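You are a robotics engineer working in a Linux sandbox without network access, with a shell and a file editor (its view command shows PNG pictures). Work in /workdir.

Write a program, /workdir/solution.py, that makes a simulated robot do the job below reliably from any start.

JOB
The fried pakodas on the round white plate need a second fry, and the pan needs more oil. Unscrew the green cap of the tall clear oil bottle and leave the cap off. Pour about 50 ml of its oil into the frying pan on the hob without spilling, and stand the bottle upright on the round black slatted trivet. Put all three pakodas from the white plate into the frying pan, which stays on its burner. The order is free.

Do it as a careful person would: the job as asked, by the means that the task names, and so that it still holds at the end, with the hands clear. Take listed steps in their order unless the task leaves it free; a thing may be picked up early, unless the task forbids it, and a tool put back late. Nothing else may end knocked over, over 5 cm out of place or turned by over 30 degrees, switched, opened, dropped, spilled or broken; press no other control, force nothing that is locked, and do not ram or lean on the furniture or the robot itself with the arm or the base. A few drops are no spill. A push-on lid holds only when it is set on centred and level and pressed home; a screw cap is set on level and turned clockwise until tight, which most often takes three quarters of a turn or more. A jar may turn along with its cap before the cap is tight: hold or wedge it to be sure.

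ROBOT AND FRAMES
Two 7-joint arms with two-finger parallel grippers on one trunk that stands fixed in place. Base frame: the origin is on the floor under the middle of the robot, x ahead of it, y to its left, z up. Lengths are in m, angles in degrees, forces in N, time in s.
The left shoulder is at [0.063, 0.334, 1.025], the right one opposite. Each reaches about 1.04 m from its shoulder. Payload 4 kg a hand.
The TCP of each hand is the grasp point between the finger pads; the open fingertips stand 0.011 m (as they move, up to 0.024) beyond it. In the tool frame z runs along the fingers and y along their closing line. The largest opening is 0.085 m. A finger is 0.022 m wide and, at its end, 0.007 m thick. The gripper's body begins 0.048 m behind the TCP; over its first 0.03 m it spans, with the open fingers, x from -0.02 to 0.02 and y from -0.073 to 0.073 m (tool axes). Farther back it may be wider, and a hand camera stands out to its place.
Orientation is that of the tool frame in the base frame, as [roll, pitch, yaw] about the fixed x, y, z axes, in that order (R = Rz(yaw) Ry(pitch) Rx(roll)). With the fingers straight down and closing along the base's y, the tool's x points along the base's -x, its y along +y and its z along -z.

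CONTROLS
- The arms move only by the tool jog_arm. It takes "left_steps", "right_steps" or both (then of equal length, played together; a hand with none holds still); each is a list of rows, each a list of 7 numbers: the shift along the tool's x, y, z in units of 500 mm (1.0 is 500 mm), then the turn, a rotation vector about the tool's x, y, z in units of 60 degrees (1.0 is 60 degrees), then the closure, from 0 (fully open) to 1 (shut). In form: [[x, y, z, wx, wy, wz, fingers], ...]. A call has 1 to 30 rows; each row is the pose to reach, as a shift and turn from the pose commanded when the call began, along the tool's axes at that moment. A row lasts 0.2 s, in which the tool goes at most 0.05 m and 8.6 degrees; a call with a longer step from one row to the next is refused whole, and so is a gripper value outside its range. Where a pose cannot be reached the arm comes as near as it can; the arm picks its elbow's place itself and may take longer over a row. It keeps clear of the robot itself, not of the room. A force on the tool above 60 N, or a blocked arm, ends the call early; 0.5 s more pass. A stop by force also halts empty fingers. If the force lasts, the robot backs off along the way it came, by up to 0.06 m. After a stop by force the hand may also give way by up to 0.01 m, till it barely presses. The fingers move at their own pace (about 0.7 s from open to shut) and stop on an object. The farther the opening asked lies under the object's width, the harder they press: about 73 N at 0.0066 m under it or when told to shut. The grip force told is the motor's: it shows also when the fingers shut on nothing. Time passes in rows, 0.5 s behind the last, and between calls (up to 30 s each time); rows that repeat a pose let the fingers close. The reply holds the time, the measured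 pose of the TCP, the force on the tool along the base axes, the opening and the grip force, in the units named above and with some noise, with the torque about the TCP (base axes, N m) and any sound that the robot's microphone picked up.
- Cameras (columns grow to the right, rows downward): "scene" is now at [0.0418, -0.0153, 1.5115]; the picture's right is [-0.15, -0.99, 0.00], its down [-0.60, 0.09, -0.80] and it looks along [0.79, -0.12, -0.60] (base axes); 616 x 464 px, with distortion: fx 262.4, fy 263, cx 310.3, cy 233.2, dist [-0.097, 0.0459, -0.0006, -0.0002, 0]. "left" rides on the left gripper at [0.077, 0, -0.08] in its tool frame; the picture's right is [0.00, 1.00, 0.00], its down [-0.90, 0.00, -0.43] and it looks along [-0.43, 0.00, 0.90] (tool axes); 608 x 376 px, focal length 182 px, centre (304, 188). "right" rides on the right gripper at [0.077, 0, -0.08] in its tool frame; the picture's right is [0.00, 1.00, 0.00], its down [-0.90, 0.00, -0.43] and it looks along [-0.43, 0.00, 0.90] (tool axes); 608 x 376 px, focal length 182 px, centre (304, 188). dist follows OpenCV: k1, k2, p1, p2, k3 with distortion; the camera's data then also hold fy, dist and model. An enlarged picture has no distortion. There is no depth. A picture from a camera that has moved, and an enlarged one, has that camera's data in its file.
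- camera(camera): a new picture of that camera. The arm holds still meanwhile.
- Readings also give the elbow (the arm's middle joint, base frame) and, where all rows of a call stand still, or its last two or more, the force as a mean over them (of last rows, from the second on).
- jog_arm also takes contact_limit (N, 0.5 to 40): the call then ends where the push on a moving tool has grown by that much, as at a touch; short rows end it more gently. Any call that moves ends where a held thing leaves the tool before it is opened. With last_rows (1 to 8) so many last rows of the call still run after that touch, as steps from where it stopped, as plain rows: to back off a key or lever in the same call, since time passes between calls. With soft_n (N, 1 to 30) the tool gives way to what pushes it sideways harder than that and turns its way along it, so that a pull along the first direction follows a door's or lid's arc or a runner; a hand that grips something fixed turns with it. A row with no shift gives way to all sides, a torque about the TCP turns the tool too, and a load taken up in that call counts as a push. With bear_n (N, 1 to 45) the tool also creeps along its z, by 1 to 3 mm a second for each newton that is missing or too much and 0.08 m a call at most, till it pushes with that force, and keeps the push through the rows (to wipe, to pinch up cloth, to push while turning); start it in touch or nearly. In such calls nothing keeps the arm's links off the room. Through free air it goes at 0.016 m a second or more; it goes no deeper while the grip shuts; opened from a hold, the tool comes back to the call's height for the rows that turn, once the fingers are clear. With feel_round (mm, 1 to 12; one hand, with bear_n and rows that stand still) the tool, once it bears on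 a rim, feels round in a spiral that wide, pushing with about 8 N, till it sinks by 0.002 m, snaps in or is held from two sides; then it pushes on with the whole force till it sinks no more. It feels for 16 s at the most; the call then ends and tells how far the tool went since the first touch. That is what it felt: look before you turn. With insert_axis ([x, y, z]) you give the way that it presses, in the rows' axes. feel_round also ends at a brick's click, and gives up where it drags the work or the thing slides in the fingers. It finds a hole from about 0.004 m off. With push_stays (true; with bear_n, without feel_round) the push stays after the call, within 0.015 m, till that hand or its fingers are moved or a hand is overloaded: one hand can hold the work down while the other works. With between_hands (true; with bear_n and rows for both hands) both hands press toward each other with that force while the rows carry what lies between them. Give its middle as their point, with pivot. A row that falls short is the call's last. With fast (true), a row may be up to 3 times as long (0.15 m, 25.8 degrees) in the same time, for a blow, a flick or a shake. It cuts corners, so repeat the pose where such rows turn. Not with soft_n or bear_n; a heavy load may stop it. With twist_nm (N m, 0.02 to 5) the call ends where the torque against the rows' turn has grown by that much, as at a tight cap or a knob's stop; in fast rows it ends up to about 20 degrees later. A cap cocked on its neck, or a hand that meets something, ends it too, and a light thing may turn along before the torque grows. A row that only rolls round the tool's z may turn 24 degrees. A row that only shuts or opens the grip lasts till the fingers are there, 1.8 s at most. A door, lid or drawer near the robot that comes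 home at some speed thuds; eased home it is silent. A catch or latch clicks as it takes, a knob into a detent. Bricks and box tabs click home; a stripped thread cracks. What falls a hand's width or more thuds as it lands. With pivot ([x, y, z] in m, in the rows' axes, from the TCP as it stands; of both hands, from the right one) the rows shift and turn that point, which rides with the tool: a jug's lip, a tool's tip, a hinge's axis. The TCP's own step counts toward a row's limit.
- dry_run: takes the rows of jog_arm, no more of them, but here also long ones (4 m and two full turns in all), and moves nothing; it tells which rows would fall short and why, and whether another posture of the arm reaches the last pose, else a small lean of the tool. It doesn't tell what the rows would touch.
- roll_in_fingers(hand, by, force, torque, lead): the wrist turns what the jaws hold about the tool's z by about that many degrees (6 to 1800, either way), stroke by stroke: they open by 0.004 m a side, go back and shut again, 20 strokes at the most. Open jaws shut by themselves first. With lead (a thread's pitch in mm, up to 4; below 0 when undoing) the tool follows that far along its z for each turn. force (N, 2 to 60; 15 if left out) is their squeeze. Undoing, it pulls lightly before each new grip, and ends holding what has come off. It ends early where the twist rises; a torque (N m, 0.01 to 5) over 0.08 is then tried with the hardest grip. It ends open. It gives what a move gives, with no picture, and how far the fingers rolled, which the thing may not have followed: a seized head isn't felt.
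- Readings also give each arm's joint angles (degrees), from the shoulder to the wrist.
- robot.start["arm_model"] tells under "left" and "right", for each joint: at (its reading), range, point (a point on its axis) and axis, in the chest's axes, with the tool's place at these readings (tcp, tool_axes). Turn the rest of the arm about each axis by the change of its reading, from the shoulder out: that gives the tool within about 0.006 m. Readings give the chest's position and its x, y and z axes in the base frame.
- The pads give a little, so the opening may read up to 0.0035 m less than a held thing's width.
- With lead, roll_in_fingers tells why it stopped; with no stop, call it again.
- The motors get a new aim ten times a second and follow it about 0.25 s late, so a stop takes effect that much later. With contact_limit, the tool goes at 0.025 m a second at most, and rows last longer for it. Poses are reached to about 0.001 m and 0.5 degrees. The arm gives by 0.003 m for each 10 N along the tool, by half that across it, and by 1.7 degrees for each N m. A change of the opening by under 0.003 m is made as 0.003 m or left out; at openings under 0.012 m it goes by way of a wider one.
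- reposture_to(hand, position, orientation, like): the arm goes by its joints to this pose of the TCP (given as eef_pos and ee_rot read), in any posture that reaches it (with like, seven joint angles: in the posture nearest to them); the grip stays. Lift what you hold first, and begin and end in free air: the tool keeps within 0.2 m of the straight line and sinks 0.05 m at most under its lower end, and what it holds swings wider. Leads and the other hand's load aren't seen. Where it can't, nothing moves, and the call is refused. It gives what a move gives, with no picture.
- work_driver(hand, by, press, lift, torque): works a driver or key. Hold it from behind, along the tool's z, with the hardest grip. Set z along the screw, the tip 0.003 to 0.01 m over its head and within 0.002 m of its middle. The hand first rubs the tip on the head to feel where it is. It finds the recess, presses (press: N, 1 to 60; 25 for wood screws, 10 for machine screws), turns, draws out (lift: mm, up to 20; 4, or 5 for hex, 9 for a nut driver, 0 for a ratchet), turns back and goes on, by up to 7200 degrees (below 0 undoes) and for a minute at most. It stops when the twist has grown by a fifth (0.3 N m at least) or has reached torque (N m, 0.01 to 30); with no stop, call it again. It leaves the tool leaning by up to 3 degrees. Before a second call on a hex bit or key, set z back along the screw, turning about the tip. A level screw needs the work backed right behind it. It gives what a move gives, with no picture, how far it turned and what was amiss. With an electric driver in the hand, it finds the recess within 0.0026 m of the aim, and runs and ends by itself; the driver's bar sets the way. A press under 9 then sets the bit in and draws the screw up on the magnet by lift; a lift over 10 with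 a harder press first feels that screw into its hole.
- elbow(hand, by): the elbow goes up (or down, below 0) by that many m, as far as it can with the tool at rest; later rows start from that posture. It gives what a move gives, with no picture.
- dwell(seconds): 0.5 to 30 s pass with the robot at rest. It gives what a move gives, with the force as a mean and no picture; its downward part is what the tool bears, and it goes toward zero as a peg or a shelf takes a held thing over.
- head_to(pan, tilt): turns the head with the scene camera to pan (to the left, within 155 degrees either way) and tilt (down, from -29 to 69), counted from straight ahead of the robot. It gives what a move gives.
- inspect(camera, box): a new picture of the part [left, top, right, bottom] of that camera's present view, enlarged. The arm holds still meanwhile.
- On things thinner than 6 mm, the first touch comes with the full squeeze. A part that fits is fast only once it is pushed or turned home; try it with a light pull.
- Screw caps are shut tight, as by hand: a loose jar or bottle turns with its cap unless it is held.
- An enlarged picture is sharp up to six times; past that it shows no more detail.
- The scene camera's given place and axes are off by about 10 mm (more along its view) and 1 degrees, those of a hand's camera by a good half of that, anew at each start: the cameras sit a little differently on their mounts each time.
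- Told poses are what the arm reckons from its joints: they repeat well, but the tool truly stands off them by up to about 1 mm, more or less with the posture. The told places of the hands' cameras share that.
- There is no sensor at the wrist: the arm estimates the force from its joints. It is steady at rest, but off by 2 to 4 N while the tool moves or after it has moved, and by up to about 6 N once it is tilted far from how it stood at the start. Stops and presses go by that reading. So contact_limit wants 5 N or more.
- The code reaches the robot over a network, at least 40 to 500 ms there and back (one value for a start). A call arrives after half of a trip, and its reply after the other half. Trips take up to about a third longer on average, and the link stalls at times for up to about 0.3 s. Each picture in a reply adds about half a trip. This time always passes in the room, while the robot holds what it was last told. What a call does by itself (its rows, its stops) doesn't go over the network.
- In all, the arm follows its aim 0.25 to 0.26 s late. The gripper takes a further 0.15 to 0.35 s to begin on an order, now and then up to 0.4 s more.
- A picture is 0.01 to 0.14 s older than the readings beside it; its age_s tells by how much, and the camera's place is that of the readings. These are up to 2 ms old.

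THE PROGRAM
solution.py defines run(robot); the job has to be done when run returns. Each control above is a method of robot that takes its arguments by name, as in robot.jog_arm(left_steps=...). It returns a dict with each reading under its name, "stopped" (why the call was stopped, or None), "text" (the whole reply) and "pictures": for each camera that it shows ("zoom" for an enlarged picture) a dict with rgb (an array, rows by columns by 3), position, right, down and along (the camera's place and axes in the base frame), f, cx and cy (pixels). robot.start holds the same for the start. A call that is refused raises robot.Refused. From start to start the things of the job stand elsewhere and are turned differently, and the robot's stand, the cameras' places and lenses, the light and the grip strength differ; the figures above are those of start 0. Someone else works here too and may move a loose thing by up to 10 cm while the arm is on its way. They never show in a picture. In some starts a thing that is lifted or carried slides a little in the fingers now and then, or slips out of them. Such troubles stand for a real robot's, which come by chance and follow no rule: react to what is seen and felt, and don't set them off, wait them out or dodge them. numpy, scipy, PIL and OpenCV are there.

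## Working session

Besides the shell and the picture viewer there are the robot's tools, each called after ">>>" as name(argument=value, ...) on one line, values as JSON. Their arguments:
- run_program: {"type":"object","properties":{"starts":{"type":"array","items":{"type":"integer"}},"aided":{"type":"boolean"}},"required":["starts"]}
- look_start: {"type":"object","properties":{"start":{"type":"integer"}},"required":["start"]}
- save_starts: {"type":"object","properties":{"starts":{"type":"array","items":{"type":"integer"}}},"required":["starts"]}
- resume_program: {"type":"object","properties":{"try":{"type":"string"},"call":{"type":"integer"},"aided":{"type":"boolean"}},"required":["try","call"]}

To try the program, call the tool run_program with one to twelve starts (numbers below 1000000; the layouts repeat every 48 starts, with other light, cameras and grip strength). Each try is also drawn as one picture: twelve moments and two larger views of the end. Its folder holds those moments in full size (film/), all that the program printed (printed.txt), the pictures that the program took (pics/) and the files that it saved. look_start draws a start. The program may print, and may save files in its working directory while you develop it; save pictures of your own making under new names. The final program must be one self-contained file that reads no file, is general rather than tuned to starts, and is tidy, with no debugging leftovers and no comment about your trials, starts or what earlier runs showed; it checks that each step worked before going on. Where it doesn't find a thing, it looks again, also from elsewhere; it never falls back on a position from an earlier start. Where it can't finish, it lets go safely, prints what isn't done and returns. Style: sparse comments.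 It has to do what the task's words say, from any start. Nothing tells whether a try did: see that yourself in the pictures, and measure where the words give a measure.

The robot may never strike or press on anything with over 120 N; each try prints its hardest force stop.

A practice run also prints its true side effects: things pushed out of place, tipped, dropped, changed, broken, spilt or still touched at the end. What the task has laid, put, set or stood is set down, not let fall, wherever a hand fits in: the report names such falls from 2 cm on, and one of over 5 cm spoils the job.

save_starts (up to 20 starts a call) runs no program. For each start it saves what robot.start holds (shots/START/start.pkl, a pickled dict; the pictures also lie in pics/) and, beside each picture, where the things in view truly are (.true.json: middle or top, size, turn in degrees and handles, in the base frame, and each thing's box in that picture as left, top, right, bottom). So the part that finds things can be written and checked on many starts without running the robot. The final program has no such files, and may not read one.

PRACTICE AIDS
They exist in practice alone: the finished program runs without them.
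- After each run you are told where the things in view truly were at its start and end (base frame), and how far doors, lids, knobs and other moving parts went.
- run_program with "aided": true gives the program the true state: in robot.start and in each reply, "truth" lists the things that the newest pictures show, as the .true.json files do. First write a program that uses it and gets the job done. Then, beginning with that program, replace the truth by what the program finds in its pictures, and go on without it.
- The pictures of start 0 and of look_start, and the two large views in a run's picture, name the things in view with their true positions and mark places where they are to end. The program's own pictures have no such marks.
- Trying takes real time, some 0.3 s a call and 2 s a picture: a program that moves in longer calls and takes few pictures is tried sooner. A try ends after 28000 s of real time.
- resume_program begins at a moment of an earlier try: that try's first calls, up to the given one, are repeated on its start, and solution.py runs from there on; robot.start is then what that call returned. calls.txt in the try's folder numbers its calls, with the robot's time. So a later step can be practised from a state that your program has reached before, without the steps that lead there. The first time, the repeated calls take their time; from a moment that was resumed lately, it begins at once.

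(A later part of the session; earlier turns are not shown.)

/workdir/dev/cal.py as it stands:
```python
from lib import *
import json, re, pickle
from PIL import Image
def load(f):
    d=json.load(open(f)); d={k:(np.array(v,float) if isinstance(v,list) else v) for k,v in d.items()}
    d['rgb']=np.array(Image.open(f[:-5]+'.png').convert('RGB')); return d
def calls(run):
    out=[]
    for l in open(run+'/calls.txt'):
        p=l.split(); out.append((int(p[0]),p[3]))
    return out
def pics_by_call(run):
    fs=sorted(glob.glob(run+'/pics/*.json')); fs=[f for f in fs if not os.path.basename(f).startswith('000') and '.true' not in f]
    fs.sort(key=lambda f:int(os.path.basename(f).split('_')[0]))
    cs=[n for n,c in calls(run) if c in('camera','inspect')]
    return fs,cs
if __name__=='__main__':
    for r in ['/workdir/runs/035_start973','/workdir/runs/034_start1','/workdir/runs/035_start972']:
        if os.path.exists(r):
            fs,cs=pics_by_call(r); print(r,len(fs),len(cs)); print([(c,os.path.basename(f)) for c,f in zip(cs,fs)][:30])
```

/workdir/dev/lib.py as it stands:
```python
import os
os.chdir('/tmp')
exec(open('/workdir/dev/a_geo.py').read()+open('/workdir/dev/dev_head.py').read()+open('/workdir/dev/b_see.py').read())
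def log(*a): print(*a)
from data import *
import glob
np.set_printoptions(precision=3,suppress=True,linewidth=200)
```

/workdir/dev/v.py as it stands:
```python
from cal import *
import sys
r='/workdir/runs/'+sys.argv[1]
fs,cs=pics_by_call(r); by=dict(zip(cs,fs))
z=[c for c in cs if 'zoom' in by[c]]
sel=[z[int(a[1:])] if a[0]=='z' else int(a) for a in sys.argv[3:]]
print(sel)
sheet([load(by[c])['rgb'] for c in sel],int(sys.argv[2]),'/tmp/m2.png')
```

```bash
cd /workdir/dev; awk '$1>=150' ../runs/037_start966/calls.txt | awk '{printf "%s:%s:%s ",$1,$2,substr($4,1,4)}' | fold -w 220; cat > pos.py <<'EOF'
from cal import *
import sys
r='/workdir/runs/'+sys.argv[1]; fs,cs=pics_by_call(r)
for c,f in zip(cs,fs):
    if int(sys.argv[2])<=c<=int(sys.argv[3]):
        p=json.load(open(f)); print(c,os.path.basename(f)[4:-5],p['position'],np.round(p['along'],2))
EOF
echo; python3 pos.py 037_start966 150 310
```

```text
150:278.7:jog_ 151:280.2:jog_ 152:281.3:jog_ 153:284.0:jog_ 154:285.3:jog_ 155:287.0:jog_ 156:288.7:jog_ 157:290.6:jog_ 158:292.4:jog_ 159:294.1:jog_ 160:296.0:jog_ 161:297.5:jog_ 162:298.6:jog_ 163:301.3:jog_ 164:302.6:
jog_ 165:304.3:jog_ 166:305.6:jog_ 167:306.6:jog_ 168:309.1:jog_ 169:310.4:jog_ 170:312.1:jog_ 171:313.2:jog_ 172:314.9:jog_ 173:316.0:jog_ 174:318.6:jog_ 175:320.3:jog_ 176:322.6:jog_ 177:326.9:jog_ 178:327.1:came 179:3
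29.2:jog_ 180:331.5:jog_ 181:333.4:jog_ 182:335.3:jog_ 183:337.2:jog_ 184:337.3:came 185:337.6:insp 186:340.2:jog_ 187:340.4:came 188:342.4:repo 189:342.6:came 190:343.6:jog_ 191:346.5:jog_ 192:349.8:jog_ 193:350.0:came 
194:350.3:insp 195:355.8:jog_ 196:356.0:came 197:356.3:insp 198:359.7:jog_ 199:359.9:came 200:360.1:insp 201:361.1:jog_ 202:363.2:jog_ 203:363.4:came 204:363.7:insp 205:366.3:jog_ 206:366.5:came 207:368.6:jog_ 208:372.5:
jog_ 209:375.2:jog_ 210:377.5:jog_ 211:379.4:jog_ 212:380.3:jog_ 213:382.0:jog_ 214:385.3:jog_ 215:385.5:came 216:385.7:insp 217:391.1:jog_ 218:391.3:came 219:391.6:insp 220:395.0:jog_ 221:395.2:came 222:395.5:insp 223:3
96.5:jog_ 224:398.8:jog_ 225:399.0:came 226:399.3:insp 227:400.3:jog_ 228:401.2:jog_ 229:403.4:jog_ 230:413.4:repo 231:417.1:jog_ 232:417.3:came 233:417.6:insp 234:420.1:jog_ 235:421.0:jog_ 236:421.9:jog_ 237:424.9:jog_ 
238:426.8:jog_ 239:427.0:came 240:454.1:roll 241:456.2:jog_ 242:461.1:jog_ 243:463.7:jog_ 244:465.6:jog_ 245:468.5:jog_ 246:468.7:came 247:475.8:jog_ 248:476.8:jog_ 249:477.0:came 250:480.1:jog_ 251:482.4:jog_ 252:486.8:
jog_ 253:488.7:jog_ 254:491.1:jog_ 255:494.6:jog_ 256:494.8:came 257:495.1:came 258:496.4:jog_ 259:501.1:jog_ 260:501.3:came 261:502.7:jog_ 262:505.4:dwel 263:505.6:insp 264:506.9:dwel 265:507.1:insp 266:508.7:jog_ 267:5
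11.4:dwel 268:511.5:insp 269:512.8:dwel 270:513.0:insp 271:514.6:jog_ 272:517.3:dwel 273:517.5:insp 274:518.8:dwel 275:519.0:insp 276:520.2:dwel 277:520.4:insp 278:521.7:dwel 279:521.9:insp 280:523.2:dwel 281:523.4:insp 
282:524.6:dwel 283:524.8:insp 284:528.6:jog_ 285:530.5:jog_ 286:530.7:came 287:532.0:jog_ 288:532.2:came 289:532.5:came 290:537.9:jog_ 291:540.2:jog_ 292:540.4:came 293:540.7:insp 294:541.1:came 295:544.4:jog_ 296:545.3:
jog_ 297:546.2:jog_ 298:548.0:jog_ 299:549.9:jog_ 300:553.3:jog_ 301:555.0:jog_ 302:555.2:came 303:555.5:insp 
178 left [0.8166, -0.0624, 1.1199] [ 0.25 -0.14 -0.96]
184 left [0.7722, -0.0383, 1.1713] [ 0.25 -0.13 -0.96]
185 zoom [0.7724, -0.0384, 1.1711] [ 0.25 -0.13 -0.96]
187 left [0.6318, 0.1579, 1.1296] [-0.41  0.12 -0.9 ]
189 right [0.4942, -0.4379, 1.3166] [-0.41  0.1  -0.9 ]
193 right [0.6094, -0.579, 1.2816] [ 0.33  0.35 -0.88]
194 zoom [0.6095, -0.579, 1.2815] [ 0.33  0.35 -0.88]
196 right [0.6517, -0.4327, 1.2806] [ 0.09 -0.47 -0.88]
197 zoom [0.6518, -0.4327, 1.2804] [ 0.09 -0.47 -0.88]
199 right [0.699, -0.5269, 1.2991] [-0.17  0.05 -0.98]
200 zoom [0.6991, -0.5269, 1.2989] [-0.17  0.05 -0.98]
203 right [0.6952, -0.5259, 1.2489] [-0.17  0.05 -0.98]
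204 zoom [0.6952, -0.5259, 1.2487] [-0.17  0.05 -0.98]
206 right [0.6954, -0.5253, 1.2488] [-0.17  0.05 -0.98]
215 right [0.4697, -0.5444, 1.2829] [ 0.12  0.41 -0.9 ]
216 zoom [0.4698, -0.5445, 1.2829] [ 0.12  0.41 -0.9 ]
218 right [0.5152, -0.398, 1.2812] [-0.14 -0.41 -0.9 ]
219 zoom [0.5152, -0.3979, 1.2811] [-0.14 -0.41 -0.9 ]
221 right [0.5645, -0.4942, 1.2814] [-0.41  0.13 -0.9 ]
222 zoom [0.5646, -0.4942, 1.2813] [-0.41  0.13 -0.9 ]
225 right [0.5627, -0.4946, 1.2311] [-0.41  0.13 -0.9 ]
226 zoom [0.5627, -0.4946, 1.2312] [-0.41  0.13 -0.9 ]
232 left [0.4207, -0.2833, 1.1171] [ 0.3  -0.85 -0.43]
233 zoom [0.4207, -0.2833, 1.117] [ 0.3  -0.85 -0.43]
239 left [0.4628, -0.3965, 1.0466] [ 0.31 -0.85 -0.43]
246 left [0.4633, -0.396, 1.1942] [ 0.31 -0.85 -0.43]
249 right [0.4913, -0.6872, 1.2943] [-0.08  0.06 -1.  ]
256 right [0.4189, -0.4216, 1.3471] [ 0.27  0.19 -0.94]
257 left [0.814, -0.0616, 1.1934] [ 0.89 -0.16 -0.43]
260 left [0.8286, 0.0202, 1.0406] [ 0.94  0.26 -0.2 ]
263 zoom [0.8278, 0.021, 1.0392] [ 0.95  0.26 -0.19]
265 zoom [0.8278, 0.021, 1.0392] [ 0.95  0.26 -0.19]
268 zoom [0.8301, 0.0207, 1.0369] [ 0.95  0.27 -0.16]
270 zoom [0.8301, 0.0207, 1.0369] [ 0.95  0.27 -0.16]
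273 zoom [0.8306, 0.0204, 1.0348] [ 0.96  0.27 -0.11]
275 zoom [0.8306, 0.0204, 1.0348] [ 0.96  0.27 -0.11]
277 zoom [0.8306, 0.0204, 1.0348] [ 0.96  0.27 -0.11]
279 zoom [0.8306, 0.0204, 1.0348] [ 0.96  0.27 -0.11]
281 zoom [0.8306, 0.0204, 1.0347] [ 0.96  0.27 -0.11]
283 zoom [0.8306, 0.0204, 1.0348] [ 0.96  0.27 -0.11]
286 right [0.4423, -0.5024, 1.3445] [ 0.06  0.05 -1.  ]
288 right [0.4414, -0.5008, 1.3438] [ 0.07  0.04 -1.  ]
289 left [0.8146, -0.0618, 1.1938] [ 0.89 -0.16 -0.43]
292 right [0.4405, -0.5005, 1.3444] [ 0.07  0.04 -1.  ]
293 zoom [0.4405, -0.5006, 1.3444] [ 0.07  0.04 -1.  ]
294 left [0.5677, -0.1931, 1.1349] [ 0.31 -0.86 -0.4 ]
302 left [0.5163, -0.0526, 1.1167] [ 0.31 -0.85 -0.43]
303 zoom [0.5164, -0.0527, 1.1166] [ 0.31 -0.85 -0.43]
```

View /workdir/runs/037_start966/film.png

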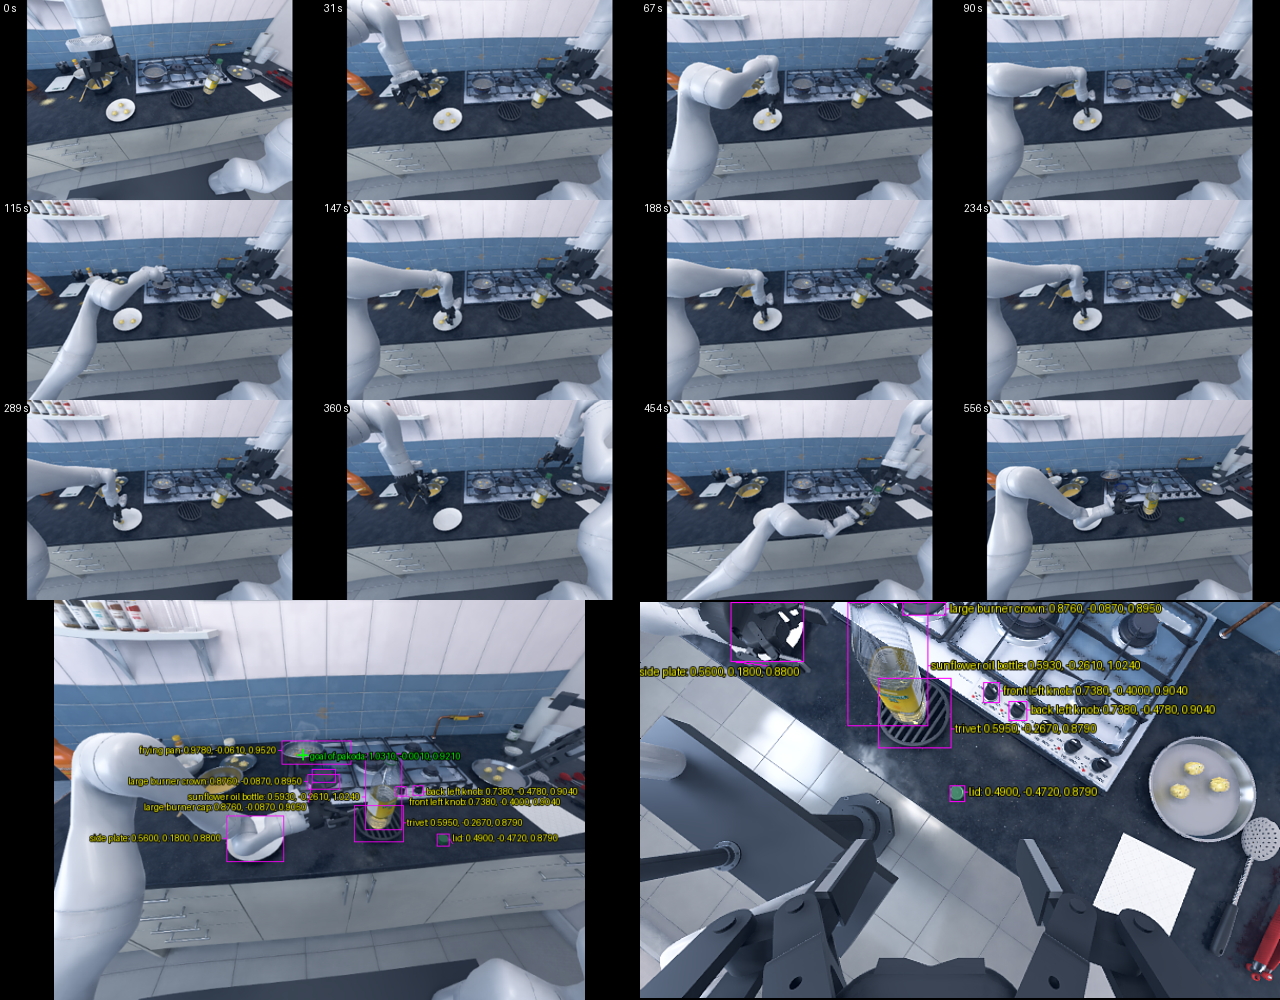

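```bash
cd /workdir/dev; python3 v.py 037_start966 3 246 249 256 257 260 273; python3 -c "
from PIL import Image
i=Image.open('/tmp/m2.png'); i.resize((i.width*3//4,i.height*3//4)).save('/tmp/m2.png')"
```

```text
[246, 249, 256, 257, 260, 273]
```

View /tmp/m2.png

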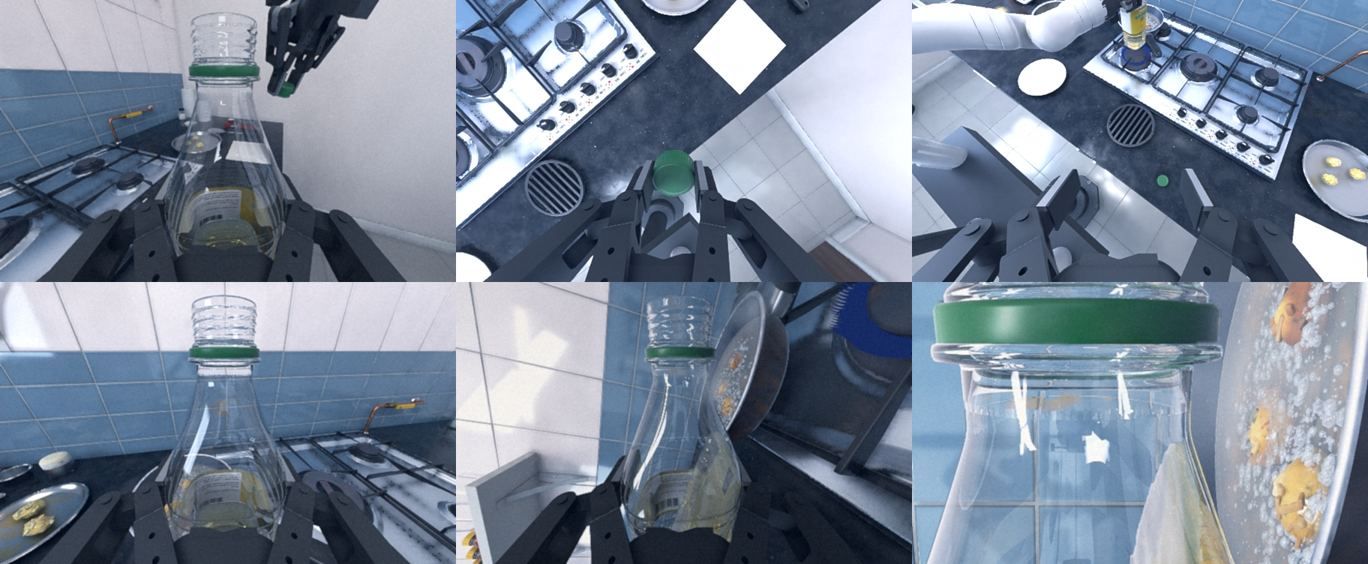

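```bash
cd /workdir/dev; wc -l *.py; cat d_job.py
```

```text
   155 a_geo.py
    15 an33.py
    18 an33b.py
    21 an34.py
    11 an36.py
   335 b_see.py
   169 c_arm.py
    20 cal.py
    51 cal2.py
    35 cal3.py
    13 cal4.py
    15 cyc.py
    14 cyc2.py
    14 cyc3.py
   681 d_job.py
    19 data.py
     6 dev_head.py
    62 dosesim.py
    29 dosesim2.py
    30 dosesim3.py
    19 e10.py
    44 e11.py
    48 e12.py
   107 e13.py
    55 e14.py
    60 e15.py
    48 e16.py
    50 e17.py
    44 e18.py
    56 e19.py
    62 e20.py
    55 e21.py
    48 e22.py
    33 e23.py
    24 e9.py
    16 ev.py
     8 fe.py
    18 fe2.py
    31 inpan.py
     7 lib.py
    24 lint.py
   151 mock.py
    24 mock_extra.py
    29 p0.py
    36 p1.py
    15 p2.py
    20 p3.py
    50 p4.py
    20 p5.py
    31 p6.py
     8 p7.py
    30 p8.py
    11 pans.py
     6 pos.py
    17 t5.py
     6 t6.py
     9 t7.py
    35 t8.py
     6 t9.py
     8 v.py
  3082 total
class Gauge:
    """Reads the oil in the tipped bottle with the camera of the hand that holds it."""

    def __init__(self, arm, pic, foot, axes):
        view = camera_axes(pic)
        self.arm, self.pic = arm, pic
        self.spot = foot + axes @ [0.165, 0.012, BOTTLE_INNER]
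        self.foot, self.axes = view.T @ (foot - pic['position']), view.T @ axes

    def read(self, wait):
        """The time, the millilitres in the bottle and how many millimetres the oil stands over the lip, or None."""
        time = self.arm.link.call('dwell', seconds=wait)['t']
        pic = self.arm.zoom(self.pic, self.spot, 0.03)
        view = camera_axes(pic)
        foot, axes = pic['position'] + view @ self.foot, view @ self.axes
        level = find_oil_level(pic, foot, axes)
        if level is None:
            log('   no level')  #DEV
            return None
        log('   gauge tilt %.2f V %.1f head %.2f force %.1f' % (np.degrees(np.arccos(axes[2, 0])), oil_volume(foot, axes, level), 1000 * (level - (foot + axes @ LIP)[2]), self.arm.reading('mean force')[2] / 0.009025))  #DEV
        return time, oil_volume(foot, axes, level), 1000 * (level - (foot + axes @ LIP)[2])

    def at_rest(self):
        """The millilitres and the height over the lip once the oil has stopped swaying, or None."""
        last = self.read(2.0)
        for _ in range(5):
            reading = self.read(0.5)
            if reading and last and abs(reading[1] - last[1]) < 6:
                return np.mean([reading[1:], last[1:]], 0)
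            last = reading or last
        return None


# ---------------------------------------------------------------- the job

LEFT_POST, RIGHT_POST = np.array([0.45, 0.25, 1.16]), np.array([0.42, -0.42, 1.235])
SIDE_POST = np.array([0.5, 0.0, 1.08])
CAMERA_OFFSET = 0.077
PAN_SLOTS = ((0.018, -0.03), (0.018, 0.03), (-0.035, 0.0))
CAP_GRIP = COUNTER + CAP_TOP - CAP_HEIGHT + fingertip(2 * CAP_RADIUS)

# The opening that holds the bottle without crushing it (m), and the least grip force that means a hold of it (N)
BODY_PINCH, HOLD = 0.072, 4.0

# The grip force wanted on a pakoda (N), and how it grows as the fingers are set closer (N/m)
PAKODA_SQUEEZE, PAKODA_SPRING = 3.5, 2300.0

# The oil to pour as the gauge reads it (ml), and how far it rises over the lip for each degree of tilt (mm)
OIL_WANTED, HEAD_PER_DEGREE = 52.0, 2.75
POUR_YAW = -10


class Job:
    def __init__(self, robot):
        self.link = Link(robot)
        self.left, self.right = Arm(self.link, 'left'), Arm(self.link, 'right')
        self.pan = self.plate = self.trivet = self.cap = None
        self.laid, self.in_pan = [], []
        self.bottle_held = False
        self.seat, self.slip = np.zeros(4), np.zeros(4)
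        self.tilt = self.pour_pitch = self.gap = 0.0

    def check(self, tag, name, p, offset=(0, 0)):  #DEV
        ts = self.link.truth.get(name)  #DEV
        if p is None or not ts: return log(tag, p)  #DEV
        t = min(ts, key=lambda t: apart(t['centre'], p))  #DEV
        log(tag, p, 'err mm', ((p - t['centre'])[:2] - offset) * 1000, 'true', t['centre'], t.get('yaw'), t.get('tilt'))  #DEV

    def attempt(self, what, step):
        try:
            step()
        except (Unfinished, self.link.robot.Refused) as why:
            print(f'Not done: {what} ({why})')
            log('NOT DONE', what, why)  #DEV
            return False
        return True

    def search(self, what, find, pics):
        """Find a thing in these pictures, else with the head turned several ways."""
        for pic in pics:
            found = find(pic)
            if found is not None:
                return found
        for pan, tilt in ((-5, 42), (-35, 48), (25, 48), (-5, 62)):
            self.link.call('head_to', pan=pan, tilt=tilt)
            found = find(self.link.picture('scene'))
            if found is not None:
                return found
        raise Unfinished(f'the {what} is not to be seen')

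    def survey(self):
        self.link.call('head_to', pan=-5, tilt=42)
        self.right_views = self.right.calibrate(RIGHT_POST, 25)
        self.right.go(RIGHT_POST, tool_axes(self.right.yaw_to(RIGHT_POST), 90))
        left_views = self.left.calibrate(LEFT_POST, -35)
        self.pan = self.search('pan', find_pan, left_views[::-1] + self.right_views[::-1])
        self.plate = self.search('white plate', find_plate, left_views)
        self.trivet = self.search('trivet', find_trivet, left_views[::-1] + self.right_views)
        self.check('pan', 'frying pan', self.pan, (0.034, 0.076)); self.check('plate', 'side plate', self.plate); self.check('trivet', 'trivet', self.trivet)  #DEV

    def follow_pan(self, pic, tolerance=0.0):
        pan = find_pan(pic, around(self.pan, 0.22))
        self.check(' pan', 'frying pan', pan, (0.034, 0.076))  #DEV
        if pan is not None and apart(pan, self.pan) > tolerance:
            self.pan = pan

    def follow_trivet(self, pic, least=0.55):
        """True if this picture shows the trivet."""
        trivet = find_trivet(pic, around(self.trivet, 0.25), least)
        self.check(' trivet', 'trivet', trivet)  #DEV
        if trivet is not None:
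            self.trivet = trivet
        return trivet is not None

    def free_places(self, room):
        """Bare places on the worktop, those nearest to the cap first."""
        pic = self.right.look()
        self.follow_trivet(pic)
        points, reach = bare_worktop(self.right_views + [pic], self.pan[0] - BURNER_SETBACK, self.cap, self.trivet)
        points = points[reach > room]
        return points[np.argsort(apart(points, self.cap))]

    # -- pakodas

    def move_pakodas(self):
        for _ in range(10):
            lumps = self.pakodas_on_plate()
            if not lumps and max(len(self.laid), len(self.in_pan)) < 3:
                lumps = self.stray_pakodas()
            if not lumps:
                break
            if self.pick_pakoda(lumps):
                self.place_pakoda()
        count = max(len(self.laid), len(self.in_pan))
        if lumps or count < 3:
            raise Unfinished(f'{count} of them are in the pan')

    def pakodas_on_plate(self):
        arm = self.left
        arm.move(at_height(self.plate, 1.05), tool_axes(arm.yaw_to(self.plate), 90), step=0.045, angle=8)
        pic = arm.look()
        self.plate = self.search('white plate', find_plate, [pic])
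        lumps = [p for p, _ in find_pakodas(pic, PLATE_FLOOR + PAKODA_HALF, around(self.plate, 0.13))]
        log('lumps', len(lumps))  #DEV
        return [p for p in lumps if apart(p, self.plate) < PLATE_RADIUS]

    def stray_pakodas(self):
        """Pakodas that lie beside the way from the plate to the pan."""
        arm = self.left
        way = self.plate + np.linspace(0, 1, 20)[:, None] * (self.pan - self.plate)
        for p, pitch in ((way[0], 90), (way[8], 70)):
            arm.move(at_height(p, 1.1), tool_axes(bearing(self.pan - self.plate), pitch))
            found = [p for p, _ in find_pakodas(arm.look(), COUNTER + PAKODA_HALF, around(way[8], 0.4))
                     if apart(way, p).min() < 0.22 and apart(p, self.pan) > PAN_RADIUS + 0.02]
            log('strays', found)  #DEV
            if found:
                return found
        self.count_in_pan()
        return []

    def sight_pakoda(self, lump, within):
        found = [f for f in find_pakodas(self.left.look(), lump[2], around(lump, 0.07)) if apart(f[0], lump) < within]
        self.check(' sight', 'pakoda', found[0][0] if found else None)  #DEV
        return min(found, key=lambda f: apart(f[0], lump), default=None)

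    def closing_yaw(self, lump, outlines, others):
        """The turn of the hand that shuts across the narrow side with the fingers clear of the other pakodas."""
        def cost(yaw):
            fingers = [lump + s * 0.028 * heading(yaw + 90) for s in (-1, 1)]
            crowding = sum(max(0, 0.033 - apart(f, o)) for f in fingers for o in others)
            return np.mean([breadth(o, yaw + a) for o in outlines for a in (80, 90, 100)]) + crowding

        return min(self.left.yaw_to(lump) + np.arange(-88, 89, 4), key=cost)

    def pick_pakoda(self, lumps):
        arm = self.left
        lump, *others = sorted(lumps, key=lambda p: apart(p, self.pan))
        # Seen from straight above with the hand turned both ways, the camera's own offset cancels.
        sights = []
        for roll in (88, -88):
            R = tool_axes(arm.yaw_to(lump), 90, roll)
            arm.move(lump + 0.08 * UP - CAMERA_OFFSET * R[:, 0], R, angle=8.4)
            sights.append(self.sight_pakoda(lump, 0.025))
        if None in sights or apart(sights[0][0], sights[1][0]) > 0.02:
            return False
        (first, second), outlines = zip(*sights)
        lump = (first + second) / 2
        yaw = self.closing_yaw(lump, outlines, others)
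        width = np.mean([breadth(o, yaw + 90) for o in outlines])
        self.check(' lump yaw %.0f width %.4f' % (yaw, width), 'pakoda', lump)  #DEV
        R = tool_axes(yaw, 90)
        if self.reach_round(lump, R, width) and self.slide_onto(lump, R, width):
            down = arm.pos
            self.held_at = R.T @ (lump - down) * [1, 0, 1]
            arm.move(down + 0.012 * UP, step=0.005)
            log(' lifted', arm.width, arm.squeeze)  #DEV
            if self.pakoda_in_fingers():
                return True
            arm.feel_to(down + 0.001 * UP, step=0.003, limit=6)
            arm.grip(width + 0.008)
        arm.move(at_height(arm.pos, lump[2] + 0.07))
        arm.grip(OPEN)
        return False

    def reach_round(self, lump, R, width):
        """Lower the open fingers on both sides of the pakoda. False if it is no longer there."""
        arm = self.left
        arm.asked = width + 0.02
        arm.move(lump + 0.042 * UP, R, angle=8.4)
        sight = self.sight_pakoda(lump, 0.012)
        if sight is None:
            return False
        arm.feel_to(lump + (0.008 - PAKODA_HALF + fingertip(arm.asked)) * UP, R, step=0.003, limit=6)
        return self.sight_pakoda(sight[0], 0.007) is not None

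    def slide_onto(self, lump, R, gap):
        """Shutting on a pakoda may crush it: the fingers are slid down over it, set closer each time, till they hold."""
        arm = self.left
        for _ in range(12):
            down = lump + (0.003 - PAKODA_HALF + fingertip(gap)) * UP
            arm.move(down + 0.027 * UP, R, step=0.012)
            if not arm.set_gap(gap):
                gap += 0.0002
                continue
            self.gap = arm.width
            passed = arm.feel_to(down, R, step=0.003, limit=14)
            log('  PASS', [round(self.gap * 1000, 1), round(arm.width * 1000, 1), arm.squeeze, bool(passed), round((arm.pos - down)[2] * 1000, 1), arm.reading('wrist_force')[2]])  #DEV
            if passed and arm.squeeze > 0.66 * PAKODA_SQUEEZE:
                return True
            gap = self.gap + ((arm.squeeze - PAKODA_SQUEEZE) / PAKODA_SPRING if passed else 0.0007)
            arm.grip(self.gap + 0.008, rows=1)
        return False

    def pakoda_in_fingers(self):
        return self.left.squeeze > 1.6 or self.left.width > self.gap + 0.0006

    def pan_pose(self):
        """The hand's pose for setting the pakoda on a free place in the pan."""
        arm = self.left
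        yaw = arm.yaw_to(self.pan)
        slots = [at_height(self.pan, PAN_FLOOR + 0.019) + a * heading(yaw) + b * heading(yaw + 90) for a, b in PAN_SLOTS]
        slot = max(slots, key=lambda s: min([0.04] + [apart(s, p) for p in self.in_pan + self.laid]))
        for pitch in range(75, 29, -3):
            R = tool_axes(yaw, pitch)
            pos = slot - R @ self.held_at
            if arm.reaches(pos, R) and arm.reaches(pos + 0.06 * UP, R):
                return pos, R
        raise Unfinished('the pan is out of reach')

    def place_pakoda(self):
        arm = self.left
        pos, R = self.pan_pose()
        back = -unit(at_height(R[:, 2], 0))
        arm.move(at_height(arm.pos, PAN_RIM + 0.03), step=0.015)
        arm.move(pos + 0.06 * UP + 0.04 * back, R, step=0.025, angle=5)
        log(' over pan', arm.width, arm.squeeze, (arm.pos - pos) * 1000)  #DEV
        self.follow_pan(arm.look(), 0.008)
        pos, R = self.pan_pose()
        arm.move(pos + 0.035 * UP, R, step=0.015)
        held = self.pakoda_in_fingers()
        arm.feel_to(pos, R, limit=6)
        log(' release', (arm.pos - pos) * 1000, arm.width, arm.squeeze)  #DEV
        if held and apart(arm.pos, pos) < 0.02:
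            self.laid.append(arm.pos + R @ self.held_at)
        arm.grip(arm.width + 0.014)
        arm.move(arm.pos + 0.05 * UP, step=0.015)
        arm.asked = OPEN
        arm.move(pos + 0.11 * UP + 0.09 * back, R)
        self.count_in_pan()

    def count_in_pan(self):
        pic = self.left.zoom(self.left.look(), self.pan, 0.12)
        self.follow_pan(pic)
        found = find_pakodas(pic, PAN_FLOOR + 0.016, around(self.pan, 0.11), core=17)
        self.in_pan = [p for p, _ in found if apart(p, self.pan) < 0.085]
        log('in pan', [(p - self.pan)[:2] * 1000 for p in self.in_pan], [(t['foot_top_z'], t['tilt']) for t in self.link.truth.get('pakoda') or []])  #DEV

    # -- getting hold of the bottle

    def open_bottle(self):
        self.let_go(self.left)
        self.left.go(LEFT_POST, tool_axes(self.left.yaw_to(LEFT_POST), 90))
        self.bring_bottle_near()
        self.take_bottle()
        self.take_cap_off()

    def cap_axes(self, cap):
        """The steepest way for the right hand to come at the cap."""
        grasp = at_height(cap, CAP_GRIP)
        for pitch in range(90, 44, -5):
            R = tool_axes(self.right.yaw_to(cap), pitch)
            if self.right.reaches(grasp, R) and self.right.reaches(grasp + 0.05 * UP, R):
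                return R
        raise Unfinished('the bottle is out of reach')

    def side_yaw(self, foot):
        """The direction from which the left hand best takes a bottle that stands here, or None."""
        for yaw in (-70, -60, -80, -90, -50, -100, -110, -120):
            R = tool_axes(yaw, 0)
            grasp = foot + BODY_GRIP * UP
< truncated lines 363-430 >
...        if spot is None:
                raise Unfinished('there is no free place to open the bottle')
            shift = at_height(spot - self.cap, 0)
            log('carry', self.cap, 'to', spot)  #DEV
            clear = apart(self.cap + np.linspace(0, 1, 20)[:, None] * shift, self.trivet).min() > TRIVET_RADIUS + 0.05
            start = arm.pos
            lift = (0.012 if clear else 0.035) * UP
            if arm.move(start + lift, step=0.005) and arm.move(start + lift + shift, step=0.012):
                arm.set_down(start[2])
            self.cap = self.cap + at_height(arm.pos - start, 0)
            log(' set', arm.pos - start)  #DEV
            arm.grip(OPEN)
            arm.move(arm.pos + 0.05 * UP, step=0.015)
        raise Unfinished('the bottle could not be brought within reach of both hands')

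    def take_bottle(self):
        """Turn the bottle by its cap till a flat side faces the left hand, and shut that hand on it."""
        left, right = self.left, self.right
        foot = at_height(right.pos, COUNTER)
        yaw = self.side_yaw(foot)
        if yaw is None:
            raise Unfinished('the left hand cannot reach the bottle')
        R = tool_axes(yaw, 0)
        left.go(SIDE_POST, tool_axes(-80, 0))
        left.move(foot + (BODY_GRIP + 0.07) * UP - 0.118 * R[:, 2], R)
        for _ in range(6):
            facing = find_facing(left.zoom(left.look(), foot + 0.09 * UP, 0.075), foot)
            log('facing', facing, yaw)  #DEV
            skew = 20 if facing is None else wrap(yaw - facing, 90)
            if abs(skew) < 2.5:
                return self.grip_body(foot, R)
            right.move(right.pos, turn(UP, skew) @ right.axes, angle=4)
        raise Unfinished('the bottle could not be turned square to the left hand')

    def grip_body(self, foot, R):
        arm = self.left
        grasp = foot + BODY_GRIP * UP + BODY_DEPTH * R[:, 2]
        arm.move(grasp - 0.06 * R[:, 2], R, step=0.02)
        arm.settle(grasp - 0.06 * R[:, 2], R)
        if not arm.feel_to(grasp, R):
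            raise Unfinished('the left hand does not fit round the bottle')
        for _ in range(3):
            arm.grip(BODY_PINCH)
            log('body', arm.width, arm.squeeze)  #DEV
            if arm.squeeze > 15:
                break
            arm.grip(OPEN)
        else:
            raise Unfinished('the left hand got no hold of the bottle')
        self.bottle_held = True
        pic = arm.look()
        seat = find_seat(pic, arm.pos, arm.axes)
        self.seat, self.slip = np.zeros(4) if seat is None else seat, np.zeros(4)
        # The hand is to lean when it pours, so that its camera looks at the oil from a little above.
        foot, axes = held_bottle(arm.pos, arm.axes, self.seat)
        self.pour_pitch = np.clip(np.degrees(((pic['position'] - foot) @ axes[:, 1] + 0.006) / 0.08), 0, 10)
        log('pour pitch', self.pour_pitch)  #DEV

    def sight_bottle(self):
        """Note how far the bottle has slipped in the fingers; returns the picture."""
        arm = self.left
        if arm.squeeze < HOLD:
            self.bottle_held = False
            raise Unfinished('the bottle has slipped out of the hand')
        pic = arm.look()
        seat = find_seat(pic, arm.pos, arm.axes, self.seat)
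        if seat is not None:
            self.slip = seat - self.seat
        t = (self.link.truth.get('sunflower oil bottle') or [None])[0]; log('in hand', arm.width, arm.squeeze, t and (arm.axes.T @ (t['centre'] - arm.pos) * 1000, t['tilt'], t['yaw']))  #DEV
        return pic

    # -- the cap

    def take_cap_off(self):
        arm = self.right
        start = arm.pos
        for _ in range(3):
            reply = self.link.call('roll_in_fingers', hand='right', by=-720, force=40, torque=2.0, lead=-3)
            log('roll', arm.pos - start, arm.width, arm.squeeze, self.left.width, self.left.squeeze, arm.reading('joint angles'))  #DEV
            if 'come off' in reply['text']:
                break
        arm.asked = 0
        if not arm.feel_to(start + 0.04 * UP, limit=12) or not self.cap_in_fingers():
            raise Unfinished('the cap did not come off')
        arm.unwind()
        aside = arm.pos + 0.19 * heading(-100)
        arm.move(aside, tool_axes(arm.yaw_to(aside), 70))

    def put_cap_down(self):
        """On the place where the bottle stood, if that is free."""
        arm = self.right
        spot = self.cap
        self.follow_trivet(arm.look())
        bottle = held_bottle(self.left.pos, self.left.axes, self.slip)[0]
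        if apart(spot, self.trivet) < TRIVET_RADIUS + 0.03 or apart(spot, bottle) < 0.2:
            spot = next((p for p in self.free_places(0.035)
                         if apart(p, bottle) > 0.2 and 0.26 < apart(p, arm.chain.shoulder) < 0.55), None)
        if spot is None:
            raise Unfinished('there is no free place for it')
        down, R = at_height(spot, COUNTER + fingertip(2 * CAP_RADIUS)), tool_axes(arm.yaw_to(spot), 90)
        arm.move(down + 0.2 * UP, R)
        arm.move(down + 0.03 * UP, R)
        if not self.cap_in_fingers():
            raise Unfinished('it has slipped out of the hand')
        if np.linalg.norm(arm.pos - down) > 0.04 or not arm.set_down(down[2]):
            raise Unfinished('it found no footing')
        log('cap down', (arm.pos - down) * 1000, arm.width)  #DEV
        arm.grip(0.06)
        self.cap = down
        arm.move(down + 0.2 * UP, R)
        arm.asked = OPEN

    def watch(self, thing, pitch):
        """A picture from the right hand, which keeps well to the right of this thing."""
        post = RIGHT_POST + min(0, thing[1] - 0.25 - RIGHT_POST[1]) * Y
        self.right.move(post, tool_axes(35, pitch))
        return self.right.look()

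    # -- pouring

    def pour_pose(self, tilt):
        """The left hand's pose with the bottle's lip over the pan, as low as is safe at this tilt."""
        R = tool_axes(POUR_YAW, self.pour_pitch * min(tilt / 60, 1), tilt)
        foot, axes = held_bottle(np.zeros(3), R, self.slip)
        lip = foot + axes @ LIP
        along = np.linspace(0, BOTTLE_HEIGHT, 28)
        side = np.c_[along, np.interp(along, SHOULDER, [BOTTLE_HALF, CAP_RADIUS]), 0 * along]
        hand = [[x, y, z] for x in (-0.015, 0.015) for y, z in ((0.05, 0.01), (0.075, -0.04))]
        rim = np.vstack([foot + side @ axes.T, hand @ R.T]) - lip
        target = self.pan + 0.012 * heading(POUR_YAW + 90)
        floor = np.interp(apart(target + rim, self.pan), [PAN_RADIUS + 0.02, PAN_RADIUS + 0.06], [PAN_RIM, GRATE])
        return at_height(target, (floor - rim[:, 2]).max() + np.interp(tilt, [0, 60], [0.055, 0.025])) - lip, R

    def tilt_to(self, end, rate=4.0):
        start, self.tilt = self.tilt, end
        rows = max(int(np.ceil(abs(end - start) / rate)), 1)
        if not self.left.play([self.pour_pose(a) for a in np.linspace(start, end, rows + 1)[1:]]):
            self.tilt = np.degrees(np.arccos(min(self.left.axes[2, 0], 1)))
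            raise Unfinished('the tipping of the bottle was stopped')

    def carry_to_pan(self):
        arm = self.left
        for _ in range(3):
            foot, R = held_bottle(arm.pos, arm.axes, self.slip)
            if arm.move(arm.pos + 0.02 * UP, step=0.006) and arm.squeeze > HOLD:
                break
            arm.grip(OPEN)
            self.bottle_held = False
            self.grip_body(foot, R)
        pos, R = self.pour_pose(0)
        arm.move(at_height(arm.pos, pos[2]), step=0.015)
        self.sight_bottle()
        arm.move(*self.pour_pose(0), step=0.02, angle=3)

    def pour(self):
        arm = self.left
        self.follow_pan(self.watch(self.pan, 45), 0.02)
        self.sight_bottle()
        arm.move(*self.pour_pose(0), step=0.02, angle=3)
        try:
            self.tilt_to(76)
            pic = self.sight_bottle()
            gauge = Gauge(arm, pic, *held_bottle(arm.pos, arm.axes, self.seat + self.slip))
            arm.move(*self.pour_pose(self.tilt), step=0.008)
            self.tilt_to_brink(gauge)
            # The oil is measured before and after at the same tilts, where none runs.
            marks = self.tilt + np.linspace(0, 1.4, 5)
            before, head = self.measure(gauge, marks)
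            poured = 0
            for short in (2, 0, 0, 0):
                self.dose(gauge, np.mean(before) - poured, OIL_WANTED - short - poured, head)
                self.tilt_to(marks[0] - 1.5, 6)
                after, head = self.measure(gauge, marks)
                poured = np.sort(before - after)[1:-1].mean()
                log('POURED %.1f' % poured, before, after, marks)  #DEV
                if poured > OIL_WANTED - 5.5:
                    break
            self.right.zoom(self.right.look(), self.pan + 0.06 * UP, 0.16)  #DEV
        finally:
            self.tilt_to(0, 6)
        if abs(poured - OIL_WANTED) > 12:
            raise Unfinished(f'about {poured:.0f} ml were poured')
        print(f'Poured about {poured:.0f} ml of oil.')

    def tilt_to_brink(self, gauge):
        """Till the oil stands some 7 mm under the lip."""
        while self.tilt < 102:
            reading = gauge.at_rest()
            if reading is None and self.tilt > 85:
                break
            step = 2 if reading is None else (-7 - reading[1]) / HEAD_PER_DEGREE
            self.tilt_to(self.tilt + min(step, 6), 1.5)
            if reading is not None and step < 4:
                return
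        raise Unfinished('the oil in the bottle is not to be seen')

    def measure(self, gauge, tilts):
        """The millilitres that the bottle shows at each of these tilts, and the oil's height over the lip at the last."""
        readings = []
        for tilt in tilts:
            self.tilt_to(tilt)
            readings.append(gauge.at_rest())
            if readings[-1] is None:
                raise Unfinished('the oil in the bottle cannot be measured')
        volumes, heads = np.transpose(readings)
        return volumes, np.median(heads + (tilts[-1] - tilts) * HEAD_PER_DEGREE)

    def dose(self, gauge, volume, wanted, head):
        """Tip the bottle till the wanted millilitres have run out, counting what runs while it is tipped back."""
        goal = volume - wanted
        self.tilt_to(self.tilt + (2.8 + wanted / 20 - head) / HEAD_PER_DEGREE, 1.0)
        history, blind = [], 0
        while blind < 3 and self.tilt < 105:
            reading = gauge.read(0.5)
            blind = 0 if reading else blind + 1
            history += [reading] if reading else []
            if len(history) < 2:
                continue
            (then, earlier, _), (now, volume, _) = history[-5:][0], history[-1]
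            rate, left = np.clip((earlier - volume) / (now - then), 0, 8), volume - goal
            log('  dose left %.1f rate %.1f' % (left, rate))  #DEV
            if left < 1.6 * rate + 1:
                return
            if len(history) > 5 and rate < min(0.9, left / 20):
                lag = Rot.from_matrix(self.left.axes.T @ self.pour_pose(self.tilt)[1]).as_rotvec(degrees=True)[2]
                self.tilt_to(self.tilt - lag + 0.2 + min(left, wanted) / 120)
                history = []

    # -- the trivet

    def stand_on_trivet(self):
        arm, eye = self.left, self.right
        for _ in range(4):
            self.trivet = self.search('trivet', find_trivet, [self.watch(self.trivet, 60)])
            self.check('trivet', 'trivet', self.trivet)  #DEV
            foot = self.trivet
            self.watch(foot, 60)
            self.hover(foot)
            if self.follow_trivet(eye.zoom(eye.look(), foot, 0.17), 0.38) and apart(foot, self.trivet) < 0.012:
                return self.stand(foot)
            arm.move(at_height(arm.pos, self.pour_pose(0)[0][2]), step=0.015)
            arm.move(*self.pour_pose(0), step=0.02, angle=3)
        raise Unfinished('the trivet is not to be seen under the bottle')

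    def stand_on_worktop(self):
        spot = next((p for p in self.free_places(0.06)[:300]
                     if apart(p, self.cap) > 0.08 and self.side_yaw(p) is not None), None)
        if spot is None:
            raise Unfinished('there is no free place for it')
        self.watch(spot, 60)
        self.hover(spot)
        self.stand(spot)

    def standing_pose(self, foot):
        """The left hand's pose in which the bottle stands upright on this place."""
        yaw = self.side_yaw(foot)
        if yaw is None:
            raise Unfinished('the place is out of reach')
        R = tool_axes(yaw, np.clip(self.slip[3], -8, 25))
        return foot - held_bottle(np.zeros(3), R, self.slip)[0], R

    def hover(self, foot):
        arm = self.left
        self.sight_bottle()
        pos, R = self.standing_pose(foot)
        arm.move(at_height(pos, max(arm.pos[2], pos[2] + 0.04)), R, step=0.02, angle=3)
        arm.move(pos + 0.04 * UP, R, step=0.015)

    def stand(self, foot):
        arm = self.left
        self.sight_bottle()
        pos, R = self.standing_pose(foot)
        arm.move(pos + 0.02 * UP, R, step=0.008, angle=2)
        arm.settle(pos + 0.02 * UP, R)
        if not arm.set_down(pos[2]):
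            raise Unfinished('the bottle found no footing')
        log('stood', (arm.pos - pos) * 1000, self.slip * [1000, 1000, 1000, 1])  #DEV
        arm.grip(OPEN)
        self.bottle_held = False
        back = -unit(at_height(R[:, 2], 0))
        arm.move(arm.pos + 0.07 * back, step=0.006)
        arm.move(pos + 0.15 * back + 0.05 * UP, R)
        upright = find_facing(arm.zoom(arm.look(), foot + 0.09 * UP, 0.075), foot) is not None
        log('end', upright, self.link.truth.get('sunflower oil bottle'), foot)  #DEV
        if not upright:
            raise Unfinished('the bottle is not seen to stand where it was put')

    # -- giving up

    def let_go(self, arm):
        """Set down whatever this hand still holds, open it and draw it back."""
        if arm.asked == OPEN:
            return
        if arm.squeeze > HOLD / 2 and arm.width > 0.01:
            arm.feel_to(at_height(arm.pos, COUNTER))
        arm.grip(OPEN)
        arm.move(arm.pos - 0.08 * arm.axes[:, 2], step=0.01)


def run(robot):
    job = Job(robot)
    _JOB.append(job)  #DEV
    if not job.attempt('the whole job', job.survey):
        return
    job.attempt('putting the three pakodas into the pan', job.move_pakodas)
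    if job.attempt('opening the bottle, pouring and standing it on the trivet', job.open_bottle):
        carried = job.attempt('taking the bottle to the pan and pouring', job.carry_to_pan)
        job.attempt('putting the cap down', job.put_cap_down)
        if carried:
            job.attempt('pouring 50 ml of oil', job.pour)
        if not job.attempt('standing the bottle on the trivet', job.stand_on_trivet) and job.bottle_held:
            job.attempt('standing the bottle on the worktop instead', job.stand_on_worktop)
    for arm in (job.right, job.left):
        job.attempt(f'clearing the {arm.hand} hand', lambda: job.let_go(arm))
```

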